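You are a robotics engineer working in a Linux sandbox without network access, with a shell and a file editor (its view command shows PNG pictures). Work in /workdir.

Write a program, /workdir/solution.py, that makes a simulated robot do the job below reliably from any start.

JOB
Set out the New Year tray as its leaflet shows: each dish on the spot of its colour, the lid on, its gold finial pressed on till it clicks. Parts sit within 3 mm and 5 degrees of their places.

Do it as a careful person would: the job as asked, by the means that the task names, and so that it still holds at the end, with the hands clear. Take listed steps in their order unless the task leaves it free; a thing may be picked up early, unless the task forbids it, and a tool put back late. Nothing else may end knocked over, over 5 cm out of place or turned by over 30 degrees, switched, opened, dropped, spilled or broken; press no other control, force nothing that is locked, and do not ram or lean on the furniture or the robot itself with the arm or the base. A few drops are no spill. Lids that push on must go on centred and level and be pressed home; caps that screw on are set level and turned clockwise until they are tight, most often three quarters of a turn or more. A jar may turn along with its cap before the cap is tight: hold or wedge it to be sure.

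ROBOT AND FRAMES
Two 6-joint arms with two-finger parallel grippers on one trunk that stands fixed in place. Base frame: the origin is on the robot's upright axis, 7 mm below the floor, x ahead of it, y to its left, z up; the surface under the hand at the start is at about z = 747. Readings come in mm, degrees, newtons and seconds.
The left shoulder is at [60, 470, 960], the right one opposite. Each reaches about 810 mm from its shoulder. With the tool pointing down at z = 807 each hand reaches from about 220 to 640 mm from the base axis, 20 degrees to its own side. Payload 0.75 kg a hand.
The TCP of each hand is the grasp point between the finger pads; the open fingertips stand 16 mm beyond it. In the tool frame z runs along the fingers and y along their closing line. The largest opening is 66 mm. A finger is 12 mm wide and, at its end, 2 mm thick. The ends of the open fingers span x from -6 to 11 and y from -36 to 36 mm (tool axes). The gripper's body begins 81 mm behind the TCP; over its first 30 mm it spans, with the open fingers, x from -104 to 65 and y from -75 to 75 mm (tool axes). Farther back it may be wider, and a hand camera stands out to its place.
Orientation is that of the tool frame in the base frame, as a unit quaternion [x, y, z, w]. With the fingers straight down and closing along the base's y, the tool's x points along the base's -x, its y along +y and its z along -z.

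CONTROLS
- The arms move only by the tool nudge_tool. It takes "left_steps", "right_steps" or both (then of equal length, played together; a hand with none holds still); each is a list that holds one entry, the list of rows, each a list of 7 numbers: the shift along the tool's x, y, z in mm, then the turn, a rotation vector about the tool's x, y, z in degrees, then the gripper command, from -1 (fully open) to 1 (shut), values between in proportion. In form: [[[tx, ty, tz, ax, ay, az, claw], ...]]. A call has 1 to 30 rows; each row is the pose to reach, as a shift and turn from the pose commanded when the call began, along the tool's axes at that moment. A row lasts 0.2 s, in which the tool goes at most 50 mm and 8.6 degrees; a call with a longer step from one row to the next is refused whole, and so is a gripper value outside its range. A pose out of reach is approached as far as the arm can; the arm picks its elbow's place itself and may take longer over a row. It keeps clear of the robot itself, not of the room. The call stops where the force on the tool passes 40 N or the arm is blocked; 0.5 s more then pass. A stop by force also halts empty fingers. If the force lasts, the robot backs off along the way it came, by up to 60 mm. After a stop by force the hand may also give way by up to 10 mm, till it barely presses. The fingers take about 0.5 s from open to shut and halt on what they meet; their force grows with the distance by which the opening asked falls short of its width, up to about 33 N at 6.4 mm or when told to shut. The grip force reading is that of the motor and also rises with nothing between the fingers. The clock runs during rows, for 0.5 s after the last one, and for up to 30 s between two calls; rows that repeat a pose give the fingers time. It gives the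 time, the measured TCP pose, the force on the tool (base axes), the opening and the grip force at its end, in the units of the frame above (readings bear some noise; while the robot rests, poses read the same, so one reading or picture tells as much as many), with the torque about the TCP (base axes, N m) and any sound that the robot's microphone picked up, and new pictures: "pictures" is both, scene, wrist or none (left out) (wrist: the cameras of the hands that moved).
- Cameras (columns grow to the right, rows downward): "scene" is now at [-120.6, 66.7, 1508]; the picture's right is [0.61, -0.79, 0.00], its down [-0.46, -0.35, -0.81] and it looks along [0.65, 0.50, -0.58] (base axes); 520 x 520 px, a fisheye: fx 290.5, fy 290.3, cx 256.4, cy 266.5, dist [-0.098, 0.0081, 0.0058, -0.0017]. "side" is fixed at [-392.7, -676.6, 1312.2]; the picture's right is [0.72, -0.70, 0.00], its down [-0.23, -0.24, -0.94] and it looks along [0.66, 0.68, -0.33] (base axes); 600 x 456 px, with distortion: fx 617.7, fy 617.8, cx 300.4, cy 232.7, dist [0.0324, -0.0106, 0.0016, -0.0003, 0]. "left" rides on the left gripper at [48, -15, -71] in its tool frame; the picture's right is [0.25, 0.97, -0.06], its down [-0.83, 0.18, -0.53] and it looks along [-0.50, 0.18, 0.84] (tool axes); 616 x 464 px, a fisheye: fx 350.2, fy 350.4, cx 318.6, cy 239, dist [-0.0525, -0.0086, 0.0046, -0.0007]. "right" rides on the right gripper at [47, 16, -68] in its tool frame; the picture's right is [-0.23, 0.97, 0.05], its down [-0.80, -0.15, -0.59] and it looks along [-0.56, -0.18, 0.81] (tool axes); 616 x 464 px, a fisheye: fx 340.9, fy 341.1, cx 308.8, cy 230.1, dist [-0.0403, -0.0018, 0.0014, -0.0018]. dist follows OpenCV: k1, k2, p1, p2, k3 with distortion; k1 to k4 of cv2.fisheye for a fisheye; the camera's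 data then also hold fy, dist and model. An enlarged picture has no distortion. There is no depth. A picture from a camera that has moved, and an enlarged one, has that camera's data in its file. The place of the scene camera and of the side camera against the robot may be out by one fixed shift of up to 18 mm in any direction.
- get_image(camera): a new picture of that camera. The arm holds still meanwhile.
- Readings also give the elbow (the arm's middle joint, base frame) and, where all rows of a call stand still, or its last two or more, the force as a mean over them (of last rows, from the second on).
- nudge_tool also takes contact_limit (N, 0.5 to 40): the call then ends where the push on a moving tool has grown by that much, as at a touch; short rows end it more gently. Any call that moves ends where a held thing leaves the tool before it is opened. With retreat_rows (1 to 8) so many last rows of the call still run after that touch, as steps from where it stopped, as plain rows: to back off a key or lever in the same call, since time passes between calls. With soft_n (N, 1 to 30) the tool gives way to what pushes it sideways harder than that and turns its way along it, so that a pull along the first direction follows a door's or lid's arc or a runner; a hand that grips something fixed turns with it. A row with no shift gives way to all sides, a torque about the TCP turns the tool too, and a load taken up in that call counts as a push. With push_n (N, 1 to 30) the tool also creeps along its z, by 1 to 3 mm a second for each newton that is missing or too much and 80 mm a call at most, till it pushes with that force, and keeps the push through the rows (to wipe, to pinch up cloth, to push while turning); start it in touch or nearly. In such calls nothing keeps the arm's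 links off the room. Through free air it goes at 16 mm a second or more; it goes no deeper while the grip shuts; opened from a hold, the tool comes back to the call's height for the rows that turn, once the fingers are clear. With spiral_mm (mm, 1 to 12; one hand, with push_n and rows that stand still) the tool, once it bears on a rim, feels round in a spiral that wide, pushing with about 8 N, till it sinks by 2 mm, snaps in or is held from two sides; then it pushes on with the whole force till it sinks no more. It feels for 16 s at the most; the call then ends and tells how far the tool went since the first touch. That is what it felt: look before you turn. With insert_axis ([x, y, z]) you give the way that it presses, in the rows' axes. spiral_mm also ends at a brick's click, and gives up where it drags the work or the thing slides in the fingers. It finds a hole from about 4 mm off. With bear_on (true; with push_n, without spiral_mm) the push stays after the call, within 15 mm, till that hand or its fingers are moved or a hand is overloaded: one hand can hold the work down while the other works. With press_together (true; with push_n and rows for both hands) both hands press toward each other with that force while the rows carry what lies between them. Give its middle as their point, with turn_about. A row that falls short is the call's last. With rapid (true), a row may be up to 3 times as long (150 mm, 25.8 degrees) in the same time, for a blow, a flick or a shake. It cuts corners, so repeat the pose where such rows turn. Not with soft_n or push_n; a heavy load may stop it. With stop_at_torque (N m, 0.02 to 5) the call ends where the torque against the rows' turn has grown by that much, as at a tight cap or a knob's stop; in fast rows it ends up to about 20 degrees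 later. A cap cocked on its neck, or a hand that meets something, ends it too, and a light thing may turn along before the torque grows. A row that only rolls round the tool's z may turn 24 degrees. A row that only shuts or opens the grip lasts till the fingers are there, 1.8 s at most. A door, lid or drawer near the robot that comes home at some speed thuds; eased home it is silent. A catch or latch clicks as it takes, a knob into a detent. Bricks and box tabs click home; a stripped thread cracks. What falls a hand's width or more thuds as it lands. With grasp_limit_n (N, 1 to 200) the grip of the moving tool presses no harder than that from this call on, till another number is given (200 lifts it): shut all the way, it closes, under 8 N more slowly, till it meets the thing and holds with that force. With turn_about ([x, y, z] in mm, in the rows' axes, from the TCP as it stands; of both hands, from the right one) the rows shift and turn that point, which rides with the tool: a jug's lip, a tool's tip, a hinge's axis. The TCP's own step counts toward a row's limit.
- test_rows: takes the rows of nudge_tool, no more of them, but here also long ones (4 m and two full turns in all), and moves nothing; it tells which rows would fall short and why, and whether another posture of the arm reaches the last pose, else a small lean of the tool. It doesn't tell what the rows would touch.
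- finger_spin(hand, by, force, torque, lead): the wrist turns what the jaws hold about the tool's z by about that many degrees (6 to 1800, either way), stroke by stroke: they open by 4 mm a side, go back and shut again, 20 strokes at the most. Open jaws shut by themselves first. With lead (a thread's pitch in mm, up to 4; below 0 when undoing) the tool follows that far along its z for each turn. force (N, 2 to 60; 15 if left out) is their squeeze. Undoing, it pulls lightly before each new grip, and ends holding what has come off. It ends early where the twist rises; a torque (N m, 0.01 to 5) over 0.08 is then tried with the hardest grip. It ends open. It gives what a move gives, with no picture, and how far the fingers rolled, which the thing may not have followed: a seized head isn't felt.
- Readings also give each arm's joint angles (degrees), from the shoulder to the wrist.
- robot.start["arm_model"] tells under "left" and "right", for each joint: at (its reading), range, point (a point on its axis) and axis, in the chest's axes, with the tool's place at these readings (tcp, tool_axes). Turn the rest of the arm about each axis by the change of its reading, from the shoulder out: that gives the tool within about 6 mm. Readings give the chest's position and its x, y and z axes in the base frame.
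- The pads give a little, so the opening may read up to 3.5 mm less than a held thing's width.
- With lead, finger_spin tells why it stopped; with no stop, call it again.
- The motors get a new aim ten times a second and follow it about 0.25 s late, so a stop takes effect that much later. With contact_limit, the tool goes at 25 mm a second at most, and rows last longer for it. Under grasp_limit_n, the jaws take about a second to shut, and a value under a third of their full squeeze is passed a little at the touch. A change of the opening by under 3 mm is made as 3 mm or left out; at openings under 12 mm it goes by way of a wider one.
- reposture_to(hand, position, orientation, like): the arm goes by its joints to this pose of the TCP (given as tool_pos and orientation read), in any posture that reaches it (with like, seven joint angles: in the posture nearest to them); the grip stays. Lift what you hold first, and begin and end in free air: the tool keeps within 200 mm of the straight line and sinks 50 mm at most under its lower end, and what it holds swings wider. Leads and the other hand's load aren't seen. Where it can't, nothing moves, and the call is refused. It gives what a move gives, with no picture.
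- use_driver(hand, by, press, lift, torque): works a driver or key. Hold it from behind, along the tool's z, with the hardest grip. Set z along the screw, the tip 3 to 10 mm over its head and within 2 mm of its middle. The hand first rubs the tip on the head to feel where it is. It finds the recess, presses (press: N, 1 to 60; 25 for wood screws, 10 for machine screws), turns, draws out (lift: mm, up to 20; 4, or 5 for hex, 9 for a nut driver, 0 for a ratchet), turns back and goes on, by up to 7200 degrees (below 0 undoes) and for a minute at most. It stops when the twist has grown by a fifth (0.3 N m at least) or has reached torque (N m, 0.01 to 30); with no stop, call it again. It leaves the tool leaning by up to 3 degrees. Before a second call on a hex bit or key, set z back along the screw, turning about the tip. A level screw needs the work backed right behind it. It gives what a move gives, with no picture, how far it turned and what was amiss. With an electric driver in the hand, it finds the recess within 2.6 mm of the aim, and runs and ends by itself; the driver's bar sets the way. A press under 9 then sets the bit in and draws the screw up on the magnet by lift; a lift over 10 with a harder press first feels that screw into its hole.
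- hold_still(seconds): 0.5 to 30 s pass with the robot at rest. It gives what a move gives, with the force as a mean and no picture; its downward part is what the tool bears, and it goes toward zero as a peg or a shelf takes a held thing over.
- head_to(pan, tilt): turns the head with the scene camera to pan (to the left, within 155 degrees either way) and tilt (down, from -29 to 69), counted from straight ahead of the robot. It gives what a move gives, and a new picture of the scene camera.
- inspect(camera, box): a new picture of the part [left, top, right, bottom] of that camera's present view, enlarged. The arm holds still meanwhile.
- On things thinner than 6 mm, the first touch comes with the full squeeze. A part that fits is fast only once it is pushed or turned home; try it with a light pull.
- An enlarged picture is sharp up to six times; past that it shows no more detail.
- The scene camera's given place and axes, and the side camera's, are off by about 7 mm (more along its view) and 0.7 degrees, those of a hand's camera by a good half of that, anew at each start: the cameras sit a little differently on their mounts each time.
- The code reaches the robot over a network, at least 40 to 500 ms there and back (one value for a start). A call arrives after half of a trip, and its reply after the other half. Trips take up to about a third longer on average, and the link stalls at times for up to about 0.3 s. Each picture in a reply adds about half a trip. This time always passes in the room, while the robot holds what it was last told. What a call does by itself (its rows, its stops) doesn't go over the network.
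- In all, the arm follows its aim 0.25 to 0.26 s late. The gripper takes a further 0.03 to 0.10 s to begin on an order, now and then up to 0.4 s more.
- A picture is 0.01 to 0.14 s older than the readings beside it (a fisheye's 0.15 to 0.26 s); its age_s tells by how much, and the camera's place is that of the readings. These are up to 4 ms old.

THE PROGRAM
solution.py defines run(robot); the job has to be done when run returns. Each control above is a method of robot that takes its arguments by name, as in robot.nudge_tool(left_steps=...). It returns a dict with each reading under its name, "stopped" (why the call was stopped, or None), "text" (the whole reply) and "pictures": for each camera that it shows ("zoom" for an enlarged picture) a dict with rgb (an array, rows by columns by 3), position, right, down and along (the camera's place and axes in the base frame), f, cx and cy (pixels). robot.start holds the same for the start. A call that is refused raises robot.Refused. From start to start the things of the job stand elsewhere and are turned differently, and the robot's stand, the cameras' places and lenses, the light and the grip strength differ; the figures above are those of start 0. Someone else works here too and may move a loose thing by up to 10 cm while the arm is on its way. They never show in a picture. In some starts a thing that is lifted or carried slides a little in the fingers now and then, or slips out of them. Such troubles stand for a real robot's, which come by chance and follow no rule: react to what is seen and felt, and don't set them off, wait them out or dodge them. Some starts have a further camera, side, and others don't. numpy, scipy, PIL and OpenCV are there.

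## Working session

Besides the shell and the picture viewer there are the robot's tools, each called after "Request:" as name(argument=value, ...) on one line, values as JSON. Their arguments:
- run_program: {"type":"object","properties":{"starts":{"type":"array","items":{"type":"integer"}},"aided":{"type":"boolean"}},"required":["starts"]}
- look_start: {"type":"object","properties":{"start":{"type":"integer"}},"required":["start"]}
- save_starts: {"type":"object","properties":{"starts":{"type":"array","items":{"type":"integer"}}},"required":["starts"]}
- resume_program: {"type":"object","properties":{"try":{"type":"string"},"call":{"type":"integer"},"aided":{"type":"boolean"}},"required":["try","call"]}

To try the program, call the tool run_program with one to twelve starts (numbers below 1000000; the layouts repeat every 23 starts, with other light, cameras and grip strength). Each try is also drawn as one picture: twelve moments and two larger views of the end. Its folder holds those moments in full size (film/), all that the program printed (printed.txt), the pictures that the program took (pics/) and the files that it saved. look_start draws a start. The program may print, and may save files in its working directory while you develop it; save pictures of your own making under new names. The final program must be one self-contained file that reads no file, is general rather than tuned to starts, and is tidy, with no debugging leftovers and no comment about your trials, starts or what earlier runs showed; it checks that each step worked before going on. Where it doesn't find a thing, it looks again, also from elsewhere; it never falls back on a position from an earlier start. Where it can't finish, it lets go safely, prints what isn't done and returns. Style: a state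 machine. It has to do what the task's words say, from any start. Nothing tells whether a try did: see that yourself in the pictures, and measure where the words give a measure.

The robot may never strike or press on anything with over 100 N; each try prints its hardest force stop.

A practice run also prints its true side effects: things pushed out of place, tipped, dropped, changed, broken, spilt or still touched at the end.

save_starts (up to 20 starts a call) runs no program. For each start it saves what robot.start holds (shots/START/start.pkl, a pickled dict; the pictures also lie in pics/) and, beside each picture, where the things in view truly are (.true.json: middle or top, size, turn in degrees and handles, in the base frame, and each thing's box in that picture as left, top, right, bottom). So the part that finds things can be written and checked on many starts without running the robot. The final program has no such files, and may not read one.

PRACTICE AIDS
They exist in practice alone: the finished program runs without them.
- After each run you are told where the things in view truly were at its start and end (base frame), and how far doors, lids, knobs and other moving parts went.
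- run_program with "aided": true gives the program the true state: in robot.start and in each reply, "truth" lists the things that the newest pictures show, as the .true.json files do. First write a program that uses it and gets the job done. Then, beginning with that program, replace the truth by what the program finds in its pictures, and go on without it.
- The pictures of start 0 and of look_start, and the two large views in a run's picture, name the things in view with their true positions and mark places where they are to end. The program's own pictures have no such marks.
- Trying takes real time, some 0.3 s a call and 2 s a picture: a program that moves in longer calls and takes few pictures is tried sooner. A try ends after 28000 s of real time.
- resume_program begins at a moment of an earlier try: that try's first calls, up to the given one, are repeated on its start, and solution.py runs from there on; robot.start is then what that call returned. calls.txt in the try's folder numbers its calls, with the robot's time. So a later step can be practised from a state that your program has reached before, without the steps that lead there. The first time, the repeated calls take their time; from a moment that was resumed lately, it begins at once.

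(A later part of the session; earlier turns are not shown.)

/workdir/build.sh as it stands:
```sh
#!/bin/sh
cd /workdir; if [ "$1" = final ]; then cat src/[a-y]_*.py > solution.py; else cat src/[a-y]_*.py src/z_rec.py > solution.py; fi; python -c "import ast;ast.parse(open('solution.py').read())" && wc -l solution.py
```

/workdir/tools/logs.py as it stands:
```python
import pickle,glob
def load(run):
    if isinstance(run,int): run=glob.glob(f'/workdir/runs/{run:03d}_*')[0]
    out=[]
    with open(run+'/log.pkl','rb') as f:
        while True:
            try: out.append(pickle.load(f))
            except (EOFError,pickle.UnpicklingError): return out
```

```bash
cd /workdir && cat src/g_plan.py src/z_rec.py tools/inject.py
```

```text
# ---------------------------------------------------------------- planning

# How a kind of part is taken: the width between the fingers, how deep they reach and how far the hand
# leans (each with its cost), how far each finger opens to let go, and how many light pushes may seat it.
Handling = namedtuple("Handling", "width depths leans release pushes")
WALL_LEANS = {0: 0, 13: 0.4, 25: 1.3, 36: 2.8, 46: 4.5, 55: 7.5}
HANDLING = {"dish": Handling(WALL, {10: 0, 7.5: 1}, WALL_LEANS, 2.6, 2),
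            "cup": Handling(CUP_WALL, {10: 0}, WALL_LEANS, 2.6, 5),
            "lid": Handling(12, {9.5: 0}, {0: 0, 8: 0.5, 16: 2, 24: 4.5, 34: 12}, 8, 3),
            "finial": Handling(30, {13: 0}, {0: 0, 8: 0.5, 16: 2, 24: 4.5, 36: 12, 50: 20}, 8, 2)}

AMPLE_ROOM = 10.0
# The front and top of the plate that carries the arms, and the corners of the wrist that may meet it.
PLATE_FRONT, PLATE_TOP = 187.0, 850.0
WRIST_CORNERS = np.r_[grid([-104], [-35, 35], [-92, -125]), grid([65], [-35, 35], [-70, -95]),
                      grid([-35, 35], [-75, 75], [-81]), grid([-35, 35], [-40, 40], [-160])]

# grip is the tool's pose in the part's frame; place is where the part is to stand.
Move = namedtuple("Move", "cost hand part grip place")


def grip_sites(kind):
    """Points where the fingers can close, each with the direction along their width and a cost."""
    if kind != "dish":
        radius = CUP_RADIUS - CUP_WALL / 2 if kind == "cup" else 0
        return [(radius * bearing(angle), angle + 90, 0) for angle in np.arange(0, 360 if radius else 180, 15.0)]
    corners = inset(DISH_CORNERS, WALL / 2)
    walls = np.roll(corners, -1, 0) - corners
    return [(corners[k] + share * walls[k], heading(walls[k]), cost) for k, share, cost in (
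        (2, 0.5, 0), (3, 0.5, 0), (0, 0.48, 0), (5, 0.52, 0), (0, 0.62, 0.8), (5, 0.38, 0.8), (0, 0.34, 0.8), (5, 0.66, 0.8))]


def grips_of(part):
    """The ways to take a part, and what each costs."""
    handling, grips, costs = HANDLING[part.kind], [], []
    leans = sorted({way * lean for lean in handling.leans for way in (-1, 1)})
    for (point, yaw, cost), flip, lean, depth in product(grip_sites(part.kind), (0, 180), leans, handling.depths):
        costs.append(cost + handling.depths[depth] + handling.leans[abs(lean)])
        depth = depth * min(part.scale, 1) - 4 * abs(np.sin(np.radians(lean)))
        grips.append(upright(part.scale * point + (part.height - depth / 2) * UP, yaw + flip)
                     @ pose(rotation=turn([0, 180 + lean, 0])) @ pose(depth / 2 / np.cos(np.radians(lean)) * UP - FINGERTIP))
    room = room_inside(part, np.array(grips), WALL + 8)
    return np.array(grips)[room > 0], (costs + 0.1 * np.maximum(3 - room, 0) ** 2)[room > 0]


def hand_at(tools, gap):
    return np.einsum("kij,pj->kpi", tools[:, :3, :3], hand_points(gap), optimize=True) + tools[:, None, :3, 3]


def room_inside(part, grips, gap):
    """How near the finger in a dish comes to the walls other than the one that it grips."""
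    if part.kind != "dish":
        return np.full(len(grips), AMPLE_ROOM)
    points, walls = hand_at(grips, gap), side_planes(part.scale * inset(DISH_CORNERS, WALL))
    beyond = points @ walls[:, :3].T + walls[:, 3]
    gripped = abs(grips[:, None, :3, 1] @ walls[:, :3].T) > 0.85
    room = np.maximum(-np.where(gripped, -np.inf, beyond).max(2), points[..., 2] - part.height)
    inner = (np.where(gripped, beyond, -np.inf).max(2) < 0) & (beyond.max(2) < 20)
    return np.where(inner, room, AMPLE_ROOM).min(1)


def room_for(tools, gap, others):
    """How near the hand comes to other things in each of its poses, up to an ample distance."""
    points, room = hand_at(tools, gap), np.full(len(tools), AMPLE_ROOM)
    owners, numbers = np.nonzero(points[..., 2] < AMPLE_ROOM + max(
        other.frame[2, 3] + other.height for other in others if other.kind != "leaflet"))
    low = points[owners, numbers]
    x, y, z = low.T.copy()
    for other in others:
        if other.kind == "leaflet":
            near = other.clearance(tools[:, :3, 3]) < 170
            room[near] = np.minimum(room[near], other.clearance(points[near]).min(1) - 20)
            continue
        near = z < other.frame[2, 3] + other.height + AMPLE_ROOM
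        if other.kind != "board":
            near &= (x - other.frame[0, 3]) ** 2 + (y - other.frame[1, 3]) ** 2 < (other.radius + AMPLE_ROOM) ** 2
        np.minimum.at(room, owners[near], other.clearance(low[near]))
    return room


def reach_costs(hand, tools):
    """How awkward tool poses are for the arm, and the wrist's spin in each."""
    tools = nudged(tools, -hand.deviation.at(hand.linkage.joints(pose(tools[:, :3, 3].mean(0), DOWN))))
    low, high = (hand.linkage.joints(raised(tools, height)) for height in (0, 55))
    margin = np.minimum(hand.linkage.margin(low), hand.linkage.margin(high))
    costs = 3 * (np.maximum(40 - margin, 0) / 28) ** 2 + (low[:, 3] / 45) ** 2 + np.maximum(15 - margin, 0)
    x, _, z = np.moveaxis(tools[:, :3, :3] @ WRIST_CORNERS.T + tools[:, :3, 3:], 1, 0)
    clear = ((x > PLATE_FRONT) | (z > PLATE_TOP)).all(1)
    return np.where(clear & (margin > 5), costs, np.inf), low[:, 5]


class Planner:
    """Finds the easiest way to bring one part to its place, if need be by way of a free spot."""

    def __init__(self, table, hands, part, whim):
        """whim varies the costs, so that a way that has failed is not chosen again and again."""
        self.table, self.hands, self.part = table, hands, part
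        self.others = table.obstacles(part)
        self.width = HANDLING[part.kind].width * part.scale
        self.grips, self.costs = grips_of(part)
        self.costs += min(whim, 3) * np.random.default_rng(whim).random(len(self.costs))

    def ends(self, hand, frames, taking):
        """Costs and wrist spins, by pose and grip, of taking or leaving the part in these poses."""
        if len(frames) > 24:
            return np.concatenate([self.ends(hand, some, taking) for some in (frames[:24], frames[24:])], 1)
        tools = (np.asarray(frames)[:, None] @ self.grips).reshape(-1, 4, 4)
        costs, spins = reach_costs(hand, tools)
        able = np.isfinite(costs)
        if taking:
            room = room_for(tools[able], self.width + 8, self.others)
            costs[able] += np.where(room > 0, 0.15 * np.maximum(5 - room, 0) ** 2, np.inf)
        else:
            room = room_for(tools[able], self.width + 2 * HANDLING[self.part.kind].release, self.others)
            costs[able] += np.where(room > -5.5, 0.12 * np.maximum(2 - room, 0) ** 2, np.inf)
        return costs.reshape(len(frames), -1), spins.reshape(len(frames), -1)

    def legs(self, starts, goals):
        """The best move for each pair of a start and a goal, by start and goal."""
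        totals = []
        for hand in self.hands:
            (taking, before), (leaving, after) = self.ends(hand, starts, True), self.ends(hand, goals, False)
            totals.append(taking[:, None] + leaving + self.costs + ((before[:, None] - after) / 200) ** 2)
        totals = np.concatenate(totals, -1)
        return [[Move(costs.min(), self.hands[costs.argmin() // len(self.grips)], self.part,
                      self.grips[costs.argmin() % len(self.grips)], goal) for costs, goal in zip(row, goals)] for row in totals]

    def goals(self):
        yaws = [0] if self.part.kind == "dish" else range(0, 360, 15)
        return [place @ upright([0, 0, 0], yaw) for place in self.table.free_places(self.part) for yaw in yaws]

    def direct(self):
        return cheapest(self.legs([self.part.frame], self.goals())[0])

    def stopovers(self):
        """Poses on free spots of the board, within both arms' reach if possible, and what the lack of room costs at each."""
        spots, room = self.table.free_spots(self.part)
        frames, costs = [], []
        while len(spots) and len(frames) < 140:
            stretch = np.max([norm(spots - hand.linkage.shoulder, axis=1) for hand in self.hands], 0)
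            best = (np.minimum(room, 16) - 0.08 * stretch).argmax()
            frames += [upright(spots[best], yaw) for yaw in range(0, 360, 30)]
            costs += [0.02 * max(14 - room[best], 0) ** 2] * 12
            far = norm(spots - spots[best], axis=1) > 35
            spots, room = spots[far], room[far]
        return frames, costs

    def indirect(self):
        """The first of two moves, with the cost of both."""
        frames, costs = self.stopovers()
        if not frames:
            return None
        return cheapest(first._replace(cost=first.cost + cheapest(seconds).cost + cost + 3) for first, seconds, cost
                        in zip(self.legs([self.part.frame], frames)[0], self.legs(frames, self.goals()), costs))

    def aside(self, away):
        """A move that only takes the part from where it is, and keeps it away from a pose."""
        frames, costs = self.stopovers()
        if not frames:
            return None
        return cheapest(move._replace(cost=move.cost + cost) for move, cost in zip(self.legs([self.part.frame], frames)[0], costs)
                        if min(apart(move.place, away), apart(move.place, self.part.frame)) > 100)

    def resting_place(self, hand, grip):
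        """The handiest free spot for the part that the hand holds; None if there is none."""
        frames, costs = self.stopovers()
        if not frames:
            return None
        self.grips = grip[None]
        efforts, spins = self.ends(hand, frames, False)
        costs = costs + efforts[:, 0] + ((spins[:, 0] - hand.joints[5]) / 100) ** 2 + apart(np.array(frames), self.part.frame) / 100
        return frames[costs.argmin()] if costs.min() < np.inf else None


def cheapest(moves):
    return min(filter(None, moves), key=lambda move: move.cost, default=None)


def next_move(table, hands, parts, whim):
    """The best move toward getting one of the parts placed; None if there is none."""
    planners = [Planner(table, hands, part, whim) for part in parts]
    move = cheapest(planner.direct() for planner in planners)
    if move.cost > 3.5:
        move = cheapest([move, *(planner.indirect() for planner in planners)])
    if move.cost == np.inf:
        loose = [other for other in table.parts if other not in parts and not table.in_place(other)]
        nearest = [other for other in loose if apart(other.frame, parts[0].frame) < other.radius + parts[0].radius + 15]
        move = cheapest([move, *(Planner(table, hands, other, whim).aside(parts[0].frame) for other in nearest)])
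    return move if move.cost < np.inf else None


def route(hand, part, grip, goal):
    """Poses of a held, level part on its way to the goal, bowed toward the shoulder where reach calls for it."""
    shares = np.linspace(0, 1, 25)
    line = np.linspace(part.frame[:3, 3], goal[:3, 3], len(shares))
    inward = np.sin(np.pi * shares)[:, None] * unit((hand.linkage.shoulder - line) * [1, 1, 0])
    spin = yaw_of(inv(part.frame) @ goal)
    for bow, extra in product((0, 40, 80, -60, 130, 200), (0, -360, 360)):
        frames = upright(line + bow * inward, yaw_of(part.frame) + shares * (spin + extra))
        joints = np.array([hand.posture(frame @ grip) for frame in frames])
        if hand.linkage.margin(joints).min() > 3 and abs(np.diff(joints, axis=0)).max() < 60:
            return frames
    raise Setback(f"there is no way to carry the {part}")


# ======== dev recorder
import pickle as _pk, os as _os
np.set_printoptions(precision=2, suppress=True, linewidth=200)
_print = print; _tf = open('trace.txt', 'w')
def print(*a):
    _print(*a, file=_tf, flush=True)
    if str(a[0]).startswith(('Error', 'Not done')): _print(*a)
class _Rec:
    def __init__(s, robot):
        s._r = robot; s.start = robot.start; s.Refused = robot.Refused; s.n = 0; s.truth = robot.start.get('truth')
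        s._f = open('log.pkl', 'wb'); s._put(('start', {}, robot.start))
    def _put(s, item): _pk.dump(item, s._f); s._f.flush()
    def mark(s, tag, **kw): s._put(('mark', dict(tag=tag, **kw), None))
    def __getattr__(s, name):
        fn = getattr(s._r, name)
        def call(**kw):
            s.n += 1
            try: r = fn(**kw)
            except s.Refused as e:
                s._put((name, kw, str(e))); print('REFUSED', name, e); raise
            s._put((name, kw, r))
            if r.get('truth'): s.truth = r['truth']
            for line in r['text'].split('\n'):
                if name not in ('inspect', 'get_image') and not line.startswith(('time_s', 'left_', 'right_', 'chest', 'head pan', 'left joints', 'right joints', 'stops so far')): print('   [%d %s] %s' % (s.n, name, line[:260]))
            return r
        return call
_run = run
def run(robot):
    global REC
    REC = _Rec(robot)
    try: _run(REC)
    except Exception:
        import traceback; print('Error', traceback.format_exc()[-700:])

def _wrap(cls, name, after=None, before=None):
    fn = getattr(cls, name)
    def call(self, *a, **k):
        pre = before(self, *a, **k) if before else None
        r = fn(self, *a, **k)
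        if after: after(self, r, pre, *a, **k)
        return r
    call.__name__ = name; setattr(cls, name, call)
_F = [None]; _f1 = lambda v: ' '.join('%.1f' % x for x in v)
def _fitlog(s, r, pre, parts, doubt, others=(), tries=120):
    _F[0] = r
    if s.focal < 500 and parts[0].kind != 'fingers':
        d = lambda P: [(p.kind, p.frame, p.scale, p.colour) for p in P]
        REC.mark('fit', camera=s.camera, parts=d(parts), others=d(others), doubt=doubt, tries=tries, fit=tuple(r), n=REC.n)
_wrap(View, 'fit', _fitlog)
_wrap(View, 'refit', lambda s, r, pre, parts, doubts, others, enough: r is _F[0] or _fitlog(s, r, pre, parts, doubts[0], others))
_wrap(Hand, 'look', lambda s, r, pre: REC.mark('look', mount=s.mount, gap=s.gap, side=s.side, reading=s.reading, tool=s.tool, n=REC.n))
_wrap(Hand, 'sight', lambda s, r, pre, view, group, *a: print('     #%d sight %s %s m%.2f n%d sur [%s] moved [%s]' % (REC.n, group[0], 'ok' if r else 'FAIL', _F[0].match, _F[0].points, _f1(difference(squared_up(group[0].at(pre), _F[0].frame), pre)), _f1(difference(group[0].frame, pre)))), lambda s, view, group, *a: group[0].frame)
_wrap(Hand, 'grip_on', lambda s, r, pre, view, part, grip, others: print('     #%d held m%.2f n%d change [%s] gap %.1f' % (REC.n, _F[0].match, _F[0].points, _f1(difference(inv(r) @ grip @ pose(FINGERTIP), pose(FINGERTIP))), s.gap)))
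_wrap(Arm, 'settle', lambda s, r, pre, tool, *a: print('     #%d settle %d calls left %.1f [%s]' % (REC.n, REC.n - pre, r, _f1(difference(s.tool, tool)))), lambda s, *a: REC.n)
_wrap(Arm, 'follow', lambda s, r, pre, path, free=True: REC.mark('follow', side=s.side, before=pre, goal=path[-1], rows=len(path), joints=s.joints, command=s.linkage.joints(s.command), lags=s.lags.copy(), free=free, n=REC.n), lambda s, *a, **k: (s.joints, s.linkage.joints(s.command)))
_wrap(Arm, 'bear_down', lambda s, r, pre, n: print('     #%d bear F [%s] at [%s] %s' % (REC.n, _f1(s.force), _f1(s.reading[:3, 3]), s.reply.get('heard'))))
_wrap(Job, 'watch', lambda s, r, pre: print('     #%d OFF [%s]' % (REC.n, _f1(difference(s.part.frame, s.goal)))))
_wrap(Job, 'release', lambda s, r, pre: print('  => %s %s [%s] m%.2f' % (s.part, 'PLACED' if s.placing else 'parked', _f1(difference(inv(s.goal) @ s.part.frame, np.eye(4))), _F[0].match)))
_wrap(Job, 'choose', lambda s, r, pre: r.__name__ == 'approach' and print('  MOVE %s by %s from [%s] to [%s] placing %s lean %.0f site [%s]' % (s.part, s.hand.side, _f1(s.part.frame[:3, 3]), _f1(s.goal[:3, 3]), s.placing, 180 - tilt_of(s.grip), _f1(moved(s.grip, FINGERTIP)))))
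_wrap(Table, 'discover', lambda s, r, pre, v: print('     discover: was missing', dict(pre) if len(pre) < 5 else 'all', 'now', dict(s.missing()), [(str(p), _f1(p.frame[:3, 3]), round(tilt_of(p.frame))) for p in s.parts[11 - sum(pre.values()):]] if len(pre) < 5 else s.scale), lambda s, v: s.missing())
_wrap(Table, 'find_fallen', lambda s, r, pre, v, lost: print('     trace', lost, '->', [(_f1(p.middle), round(tilt_of(p.frame)), round(float(v.evidence(p, s.besides(p))), 2)) for p in s.parts[pre:]]), lambda s, v, lost: len(s.parts))
_wrap(Table, 'lose', lambda s, r, pre, p: print('     lost', p, _f1(p.middle)))
for _n in 'prepare survey search choose approach grasp lift carry lower press release recover verify take_bearings finish'.split():
    _wrap(Job, _n, None, lambda s, _n=_n: (REC.mark('state', name=_n, n=REC.n, part=str(s.part)), print('  #%d %s' % (REC.n, _n))))
_wrap(Head, 'overview', lambda s, r, pre: REC.mark('overview', camera=r.camera, n=REC.n))
def _snap(s):
    t = s.table; d = lambda p: p and (p.kind, p.frame, p.scale, p.colour, p.doubt)
    REC.mark('world', n=REC.n, tray=d(t.tray), board=d(t.board), leaflet=d(t.leaflet), parts=[d(p) for p in t.parts], spots=t.spots, order=t.order, level=t.level,
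             hands=[{k: v for k, v in vars(h.deviation).items() if k != 'linkage'} for h in s.hands], whim=s.setbacks)
_wrap(Job, 'choose', None, _snap)

# ======== dev: let parts go on the way, to practise the recovery
_rng = None; _dropped = Counter()
_carry = Job.carry
def carry(self):
    global _rng
    _rng = _rng or np.random.default_rng(int(10 * self.robot.start['left_tool_pos'][0]) + SEED)
    key = (self.part.kind, self.part.colour)
    if not self.placing or self.returning or _dropped[key] >= DROPS.get(self.part.kind, 0): return _carry(self)
    if _rng.random() > DROPS[self.part.kind]:
        _dropped[key] += 1; return _carry(self)
    hand = self.hand; follow = hand.follow; d = _rng.uniform(*RANGE)
    def cut(path, free=True):
        P = np.array([hand.linkage.tool(j)[:2, 3] for j in path]); left = norm(P - P[-1], axis=1)
        if left[0] < 15: return follow(path, free)
        _dropped[key] += 1
        k = max(int((left > d).sum()), 2); follow(path[:k], free)
        hand.opening = hand.gap + 8; follow(path[k - 1:k + 1], free); hand.set_opening(0)
        raise Setback('INJECTED drop of the %s %.0f mm short' % (self.part, left[min(k, len(left) - 1)]))
    hand.follow = cut
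    try: return _carry(self)
    finally: del hand.follow
Job.carry = carry
```

```bash
cd /workdir && cat src/h_job.py
```

```text
# ---------------------------------------------------------------- the job

MOST_MOVES, MOST_SETBACKS_IN_A_ROW = 60, 8
TRAVEL_HEIGHT, HOVER = 125.0, 50.0
EMPTY_GAP, UNSURE_HEIGHT = 0.8, 12.0
# The ways in which a part may have left the pose in which it was last seen.
PUSHED, TIPPED, TURNED = spread(45, 1, 0, 4), spread(10, 10, 7, 8), spread(0, 0, 0, 30)


class Job:
    """The state machine. Each state is a method that does one step and returns the next state."""

    def __init__(self, robot):
        self.robot, self.head = robot, Head(robot)
        self.hands = [Hand(robot, side) for side in ("left", "right")]
        self.table = None
        self.surveyed = self.clicked = False
        self.moves = self.setbacks = 0
        self.hand = self.part = self.grip = self.origin = self.anchor = self.target = None
        self.holding = self.placing = self.returning = False

    def run(self):
        state = self.prepare
        while state:
            try:
                state = state()
            except (Setback, self.robot.Refused) as trouble:
                print(f"Setback in {state.__name__}: {trouble}")
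                self.setbacks += 1
                state = self.recover if self.setbacks <= MOST_SETBACKS_IN_A_ROW else self.finish
            except Impasse as trouble:
                print(f"Cannot go on: {trouble}")
                state = self.finish

    # ---- looking round

    def prepare(self):
        """Find and measure the tray, then the board and the leaflet."""
        self.park()
        for aim in Head.AIMS:
            self.head.turn_to(aim)
            view = self.head.overview()
            rough = find_tray(view)
            if rough:
                break
        else:
            raise Impasse("the tray is not to be seen")
        tray = self.nearest_hand(rough).gauge(rough)
        seen = inv(rough.frame) @ view.camera
        view.camera = tray.frame @ pose(seen[:3, 3] * tray.scale / rough.scale, seen[:3, :3])
        self.head.correction = view.camera @ inv(camera_of(self.head.picture))
        table = Table(view, tray)
        table.find_board(view)
        self.park()
        for aim in Head.AIMS:
            self.head.turn_to(aim)
            table.read_leaflet(self.head.view(tray.frame[:3, 3] + grid((170, 380), (-330, 300), (0, 270))))
            if table.leaflet:
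                self.table = table
                table.discover(view)
                self.surveyed = not table.missing()
                return self.choose if self.surveyed else self.survey
        raise Impasse("the leaflet cannot be read")

    def survey(self):
        """See where everything is now, looking from elsewhere for what is missing."""
        self.park()
        for aim in Head.AIMS:
            self.head.turn_to(aim)
            view = self.head.overview()
            if self.table.confirm(view):
                self.table.discover(view)
                self.surveyed = True
                if not self.table.missing():
                    return self.choose
        if not self.surveyed:
            raise Setback("the tray is no longer to be seen")
        return self.search

    def search(self):
        """Look for the missing parts with the hand cameras."""
        table = self.table
        for hand in self.hands:
            self.park(but=hand)
            shoulder = np.r_[hand.linkage.shoulder[:2], table.level]
            toward = heading(table.tray.frame[:3, 3] - shoulder)
            last_places = [np.r_[table.lost[step].frame[:2, 3], table.level] for step in table.missing() if step in table.lost]
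            sweep = [shoulder + 430 * bearing(azimuth) for azimuth in (toward - 40, toward - 10, min(toward + 30, 40))]
            for spot in [spot for spot in last_places if norm(spot - shoulder) < 700] + sweep:
                table.discover(hand.overlook(spot, self.floor))
                if not table.missing():
                    return self.choose
        return self.choose

    def verify(self):
        """Look from above at a part whose height the head camera could not tell."""
        table, part = self.table, self.part
        hand = self.hand = self.nearest_hand(table.tray)
        self.park(but=hand)
        view, group = hand.overlook(np.r_[part.middle[:2], table.level], self.floor), table.tray_group(part)
        hand.sight(view, group, table.besides(*group))
        if not hand.sight(view, [part], [], (TIPPED,)) or part.doubt[2, 2] > UNSURE_HEIGHT ** 2:
            table.lose(part)
            raise Setback(f"the {part} is not where it seemed to be")
        return self.choose

    def choose(self):
        """Plan the next move, in the leaflet's order."""
        table, steps = self.table, self.table.open_steps()
        if self.clicked:
            return self.finish
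        self.part = max(table.besides(), key=lambda part: part.doubt[2, 2])
        if self.part.doubt[2, 2] > UNSURE_HEIGHT ** 2:
            return self.verify
        step = steps[0] if steps else ("finial", "")
        if step[0] == "lid" and not self.surveyed:
            return self.survey
        parts = [part for part in table.having(*step) if not (steps and table.in_place(part))]
        move = None if table.missing()[step] else next_move(table, self.hands, parts, self.setbacks)
        if not self.surveyed and not (move and table.in_place(move.part.at(move.place))):
            return self.survey
        if move is None:
            raise Setback(f"the {' '.join(step[::-1]).strip()} " + ("is not to be seen" if table.missing()[step] else "cannot be taken"))
        self.moves += 1
        if self.moves > MOST_MOVES:
            raise Impasse("the parts do not stay in their places")
        self.hand, self.part, self.grip, self.origin = move.hand, move.part, move.grip, move.part.frame
        self.head_for(move.place)
        return self.approach if self.hand.deviation.sightings else self.take_bearings

    def take_bearings(self):
        """Learn how an arm deviates from all that its camera sees, since any one thing may have been moved."""
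        self.park(but=self.hand)
        view = self.hand.overlook(self.part.frame[:3, 3], self.floor)
        if not self.hand.sight(view, [replace(part, doubt=spread(2, 1, 0.3, 0.5)) for part in self.table.besides()], []):
            raise Setback(f"the {self.hand.side} hand's camera does not find the parts")
        return self.approach

    # ---- moving one part

    def approach(self):
        """Hover over the part and find it with the hand camera."""
        hand, part = self.hand, self.part
        self.park(but=hand)
        hand.opening = self.width + 14
        hand.travel(raised(part.frame, HOVER + 2 * np.sqrt(part.doubt[2, 2])) @ self.grip, self.floor)
        view = self.find_part()
        for other in self.table.besides(part, *self.table.tray_group()):
            if other.beside(moved(part.frame @ self.grip, FINGERTIP)) < 25:
                hand.sight(view, [other], self.table.besides(other))
        return self.grasp

    def grasp(self):
        """Straddle the part, shut the fingers and check that it is between them."""
        hand, part = self.hand, self.part
        room = min(*room_for((part.frame @ self.grip)[None], self.width + 8, self.table.obstacles(part)),
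                   *room_inside(part, self.grip[None], self.width + 8) + 3)
        if room < 7:
            hand.opening = self.width + max(room + 4, 7)
        for _ in range(4):
            hand.settle(part.frame @ raised(self.grip, 19), 1.2)
            self.find_part()
            if apart(hand.tool, part.frame @ raised(self.grip, 19)) < 2.5:
                break
        else:
            raise Setback(f"the hand does not come to rest over the {part}")
        self.surveyed, aim = False, part.frame @ self.grip
        hand.move(aim, 6)
        if hand.tool[2, 3] > aim[2, 3] + 2 or apart(hand.tool, aim) > (1.8 if self.width > 5 else 3):
            hand.settle(aim, 1.2)
        if hand.tool[2, 3] > aim[2, 3] + 4:
            raise Setback(f"the fingers do not get down on the {part}")
        hand.set_opening(0)
        if not self.has_hold():
            hand.set_opening(hand.gap + 6)
            raise Setback(f"the fingers did not close on the {part}")
        self.holding, self.returning, hand.clicks = True, False, 0
        self.grip = self.grip @ pose((inv(part.frame @ self.grip) @ hand.tool)[:3, 3] * [1, 0, 1])
        return self.press if part.kind == "finial" and norm(difference(part.frame, self.goal)[:3]) < 5 else self.lift

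    def lift(self):
        """Raise the part a little and see how it hangs in the fingers."""
        self.hand.move(raised(self.hand.tool, 10), 4)
        self.check_hold(self.hand.look())
        return self.carry

    def carry(self):
        """Take the part, level, to above its goal, passing just over what stands in the way."""
        hand, part = self.hand, self.part
        part.frame = hand.tool @ inv(self.grip)
        others = self.table.besides(part)
        way = route(hand, part, self.grip, raised(self.goal, 40))
        tops = [other.hull()[:, 2].max() for other in others if other.beside(way[:, :3, 3]).min() < part.radius + 15]
        way[:, 2, 3] = max([self.table.level + DISH_HEIGHT * part.scale, *tops]) + 11
        if tilt_of(part.frame) > 10:
            hand.move(raised(hand.tool, max(way[0, 2, 3] - part.hull()[:, 2].min(), 0)), 8)
        for _ in range(3):
            hand.move(way[0] @ self.grip, 12)
            if hand.tool[2, 3] > (way[0] @ self.grip)[2, 3] - 3:
                break
        hand.regain_command()
        hand.follow(hand.paced([hand.posture(frame @ self.grip) for frame in way], 22))
        self.watch()
        return self.lower

    def lower(self):
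        """Bring the part down, lining it up above each edge that it has to pass."""
        hand, kind = self.hand, self.part.kind
        for _ in range(4):
            for height in self.gates():
                self.line_up(height)
            height = self.release_height()
            hand.move(raised(self.goal, height - 0.3) @ self.grip, 3, free=False)
            aside, high = self.watch()
            for _ in range(HANDLING[kind].pushes if self.placing else 0):
                if high < height + 0.8 or aside > 2.5 or (kind == "dish" and high > height + 4):
                    break
                hand.bear_down(3)
                aside, high = self.watch()
            if self.placing and kind in ("cup", "finial") and high < 5:
                return self.press
            if high < height + (2.5 if self.placing else 6):
                return self.release
            hand.move(raised(hand.tool, 10), 4)
        raise Setback(f"the {self.part} does not go down into its place")

    def press(self):
        """Press the cup lightly into its ring, or the finial on, harder and harder, till it clicks."""
        hand, finial = self.hand, self.part.kind == "finial"
        for _ in range(20 if finial else 5):
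            if hand.clicks or hand.force[2] > (35 if finial else 10):
                break
            hand.bear_down(3)
        self.clicked = finial and hand.clicks > 0
        return self.release

    def release(self):
        """Let go, draw back and check where the part stands."""
        hand, part, table = self.hand, self.part, self.table
        self.let_go()
        part.frame = self.goal
        view = hand.look()
        self.find_anchor(view)
        fit, seen = table.measure(view, part, spread(2.5, 2.5, 3, 2.5))
        if fit.match < 0.5:
            table.lose(part)
            raise Setback(f"the {part} is not where it was put")
        part.frame, part.doubt = seen.frame, seen.doubt
        if self.placing and not table.in_place(part):
            raise Setback(f"the {part} does not sit in its place")
        if self.placing and part.kind == "finial" and not self.clicked:
            raise Setback("the finial has not clicked")
        if self.returning:
            return self.survey
        if self.placing:
            self.setbacks = 0
        return self.choose

    # ---- trouble and the end

    def recover(self):
        """Put down what is still held, then look at everything again."""
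        self.surveyed = False
        if self.holding and self.hand.gap < EMPTY_GAP:
            self.holding = False
            self.part.frame = self.hand.tool @ inv(self.grip)
            self.table.lose(self.part)
        if self.holding and not self.returning:
            spot = Planner(self.table, self.hands, self.part, 0).resting_place(self.hand, self.grip)
            self.head_for(self.origin if spot is None else spot)
            self.returning = True
            return self.carry
        self.set_down()
        if self.hand and self.setbacks % 3 == 0:
            self.park()
            self.hand.deviation = Deviation(self.hand.linkage)
        return self.survey if self.table else self.prepare

    def finish(self):
        """Let go, draw both hands back and tell how the job stands."""
        for step in (self.set_down, self.park):
            try:
                step()
            except (Setback, self.robot.Refused) as trouble:
                print(f"While drawing back: {trouble}")
        undone = [" ".join(step[::-1]).strip() for step in (self.table.open_steps() if self.table else WANTED)]
        if undone or not self.clicked:
            print("Not done:", ", ".join(undone) or "the finial has not clicked")
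        else:
            print("Done: the dishes are on their spots, the lid is on and the finial has clicked.")

    # ---- helpers of the states

    @property
    def floor(self):
        return (self.table.level if self.table else TABLE_HEIGHT + 30) + TRAVEL_HEIGHT

    @property
    def width(self):
        return HANDLING[self.part.kind].width * self.part.scale

    @property
    def foot(self):
        """The points of the part that are lined up; how a round part is turned hardly matters."""
        return DISH_CORNERS if self.part.kind == "dish" else circle(0.3 * self.part.radius)

    @property
    def goal(self):
        return self.anchor.frame @ self.target if self.placing else self.target

    def head_for(self, place):
        """A place in the tray or on the lid moves with it; any other is fixed."""
        self.placing = self.table.in_place(self.part.at(place))
        self.anchor = self.table.having("lid")[0] if self.placing and self.part.kind == "finial" else self.table.tray
        self.target = inv(self.anchor.frame) @ place if self.placing else place

    def park(self, but=None):
        for hand in self.hands:
            if hand is not but:
                hand.park(self.floor)

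    def nearest_hand(self, part):
        return min(self.hands, key=lambda hand: norm(part.middle - hand.linkage.shoulder))

    def has_hold(self):
        return max(self.width - 4, EMPTY_GAP) < self.hand.gap < self.width + 2.5

    def find_part(self):
        """See the part with the hand camera, and check that it lies as the plan took it to."""
        hand, part, view = self.hand, self.part, self.hand.look()
        if not hand.sight(view, [part], self.table.besides(part), (PUSHED, TIPPED, PUSHED + TURNED)):
            self.table.lose(part)
            raise Setback(f"the {part} is not where it was")
        if part.gone_from(self.origin) > 12:
            raise Setback(f"the {part} has been moved")
        if hand.linkage.margin(hand.posture(part.frame @ self.grip)) < 2:
            raise Setback(f"the {part} is out of reach")
        return view

    def find_anchor(self, view):
        """Check the hand's pose against the tray or the lid, or against the parts round a free spot."""
        hand, table = self.hand, self.table
        if not self.placing:
            others = [other for other in table.besides(self.part, *table.tray_group()) if view.shows(other.hull()).mean() > 0.6]
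            for other in sorted(others, key=lambda other: apart(other.frame, self.goal))[:2]:
                hand.sight(view, [other], table.besides(other))
            return
        group = table.tray_group(self.part)
        shown = group if self.anchor is table.tray else [self.anchor]
        before = self.anchor.frame
        if not hand.sight(view, shown, table.besides(*shown), (PUSHED,)):
            raise Setback(f"the {self.anchor} is not where it was")
        if shown is not group:
            shift(table.tray_group(self.part, self.anchor), self.anchor.frame @ inv(before) @ table.tray.frame)
        if apart(self.anchor.frame, before) > 10:
            raise Setback(f"the {self.anchor} has moved")

    def check_hold(self, view):
        if not self.has_hold():
            raise Setback(f"the {self.part} has slipped out")
        self.grip = self.hand.grip_on(view, self.part, self.grip, self.table.besides(self.part))
        self.part.frame = self.hand.tool @ inv(self.grip)

    def watch(self):
        """See the held part and its goal in one picture. Tells how far aside and how high its foot is."""
        view, part = self.hand.look(), self.part
        self.check_hold(view)
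        self.find_anchor(view)
        part.frame = self.hand.tool @ inv(self.grip)
        errors = part.outer(self.foot) - part.at(self.goal).outer(self.foot)
        return norm(errors[:, :2], axis=1).max(), errors[:, 2].mean()

    def gates(self):
        """Heights over the goal at which the part's foot is just above edges that it has to pass."""
        edges = {"cup": [DIVIDER_TOP - TRAY_FLOOR], "dish": [DISH_HEIGHT, RIM_TOP - TRAY_FLOOR, DIVIDER_TOP - TRAY_FLOOR],
                 "lid": [DISH_HEIGHT, RIM_TOP - TRAY_FLOOR], "finial": [STUD_TOP - FLANGE_TOP]}
        return self.part.scale * np.array(edges[self.part.kind] if self.placing else [DISH_HEIGHT]) + 3

    def line_up(self, height):
        """Bring the held part to so high over its goal, until the camera agrees."""
        tolerance = 0.9 if self.placing and height < 25 else 1.8
        for attempt in range(4):
            foot = moved(inv(self.grip), self.part.scale * self.foot)
            self.hand.settle(raised(self.goal, height) @ self.grip, tolerance, foot)
            aside = self.watch()[0]
            if aside < tolerance * (1.25 + 0.25 * attempt):
                return
        if aside > 5:
            raise Setback(f"the {self.part} cannot be lined up")

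    def release_height(self):
        """Between close neighbours the part is let go a little high, where the fingers have room to open."""
        heights = np.arange(0, 4.0)
        tools = np.array([raised(self.goal, height) @ self.grip for height in heights])
        room = room_for(tools, self.width + 2 * HANDLING[self.part.kind].release, self.table.besides(self.part))
        return heights[min((room < -0.7).sum(), len(heights) - 1)]

    def let_go(self):
        hand = self.hand
        with suppress(Setback):
            hand.relax()
        self.holding = False
        hand.set_opening(hand.gap + 2 * HANDLING[self.part.kind].release)
        tool = hand.tool
        hand.move(raised(tool, 14), 4)
        hand.move(raised(tool, HOVER), 20)

    def set_down(self):
        """As a last resort, lower what is held onto whatever is under it, and let go."""
        if self.holding:
            hand = self.hand
            with suppress(Setback):
                for _ in range(30):
                    before = hand.tool
                    hand.move(raised(before, -5), 3, free=False)
                    if hand.tool[2, 3] > before[2, 3] - 1:
                        break
            self.let_go()


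def run(robot):
    Job(robot).run()
```

```bash
cd /workdir && ./build.sh && cat tools/audit.py && ls runs && df -h . | tail -1
```

```text
2118 solution.py
"""audit.py NNN: from aided logs: end errors, bystander moves, held tilt, max force, setbacks"""
import sys,glob,re,numpy as np;sys.path[:0]=['/workdir/tools']
from logs import load
N={'candy cup':'cup','green pea dish':'yellow dish','peanut roll dish':'green dish','roast peanut dish':'white dish','sesame ball dish':'blue dish','window lid':'lid','lid finial':'finial','new year tray':'tray'}
K={'green dish':0,'white dish':45,'blue dish':90,'yellow dish':135}
for d in sorted(glob.glob('/workdir/runs/'+sys.argv[1]+'*')):
    n=0;W={};st='';part='';ev=[];F=(0,0,'');tilts=[];prev=('','')
    for a,k,r in load(d):
        if a=='mark':
            if k['tag']=='state': st,part=k['name'],k['part']
            continue
        n+=a!='start'
        if not isinstance(r,dict): continue
        for s in('left','right'):
            if s+'_force' in r: F=max(F,(round(np.linalg.norm(r[s+'_force'])),n,st+' '+part))
        if not(r.get('truth') and r.get('pictures')): continue
        for name in N.values():
            now=[t for t in r['truth'] if N.get(t['name'])==name];old=W.setdefault(name,[]);free=list(range(len(old)))
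            dist=lambda t,i:np.linalg.norm(np.subtract(t['centre'],old[i]['centre']))
            for t in sorted(now,key=lambda t:min([dist(t,i) for i in free],default=0)):
                if not free or (len(old)<(2 if 'dish' in name else 1) and min(dist(t,i) for i in free)>30): old.append(t);continue
                i=min(free,key=lambda i:dist(t,i));free.remove(i);m=dist(t,i)
                intray=name!='tray' and W.get('tray') and np.linalg.norm(np.subtract(t['centre'],W['tray'][0]['centre'])[:2])<125
                if m>2.5 and name not in(part,prev[1]) and not intray: ev.append('#%d %s moved %.0f in %s %s'%(n,name,m,st,part))
                if name==part and m>0 and t['tilt']>6 and st in('lower','carry','lift','release'): tilts.append('#%d %s %s %d°'%(n,st,name[:3],t['tilt']))
                old[i]=t
        prev=st,part
    T=W['tray'][0];S=T['size'][0]/216;c=np.array(T['centre']);base=c[2]-11*S;E=[]
    for name,ts in W.items():
        for t in ts:
            dy=0
            if name in K:
                dy=(t['yaw']-T['yaw']-K[name]+90)%180-90;a=np.radians(t['yaw']-dy);g=[c[0]+66.35*S*np.cos(a),c[1]+66.35*S*np.sin(a),base+25*S]
            else: g=[c[0],c[1],base+S*dict(cup=25,lid=36.5,finial=66.8,tray=11)[name]]
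            E.append((round(np.linalg.norm(np.subtract(t['centre'],g)),1),name,abs(dy),t['tilt']))
    tr=open(d+'/trace.txt').read()
    print('==',d[14:],'DONE' if '\nDone' in tr else 'NOT DONE','worst %s %s, yaw %d, tilt %d;'%(*max(E)[:2],max(e[2] for e in E),max(e[3] for e in E)),'F',F,'moves',tr.count('MOVE'))
    if ev: print('   by:','; '.join(ev[:6]))
    if tilts: print('   tilts:','; '.join(tilts[:6]))
    n=0;o=[]
    for l in tr.split('\n'):
        m=re.match(r' +[#\[](\d+) ',l);n=m[1] if m else n
        if 'MOVE' in l: p=l.split()[1]
        if l.startswith(('Setback','Cannot','Error','While')): o.append('#%s %s'%(n,re.sub(r'the \w+ arm stopped.*held thing left.*','SLIP '+p,l).replace('Setback in ','').replace('the ','').replace('carry: INJECTED drop of','DROP')[:70]))
    if o: print('   '+'; '.join(o[:int((sys.argv+[9])[2])]))
023_start11
023_start12
023_start13
023_start14
023_start15
023_start16
023_start18
023_start20
026_start0
026_start10
026_start15
026_start17
026_start19
026_start2
026_start21
026_start22
026_start4
026_start5
026_start6
026_start7
027_start1
027_start13
027_start19
027_start21
027_start3
027_start35
027_start37
027_start7
028_start13
028_start19
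028_start21
028_start3
028_start37
028_start7
/dev/vda        252G   12G   70G  15% /
```

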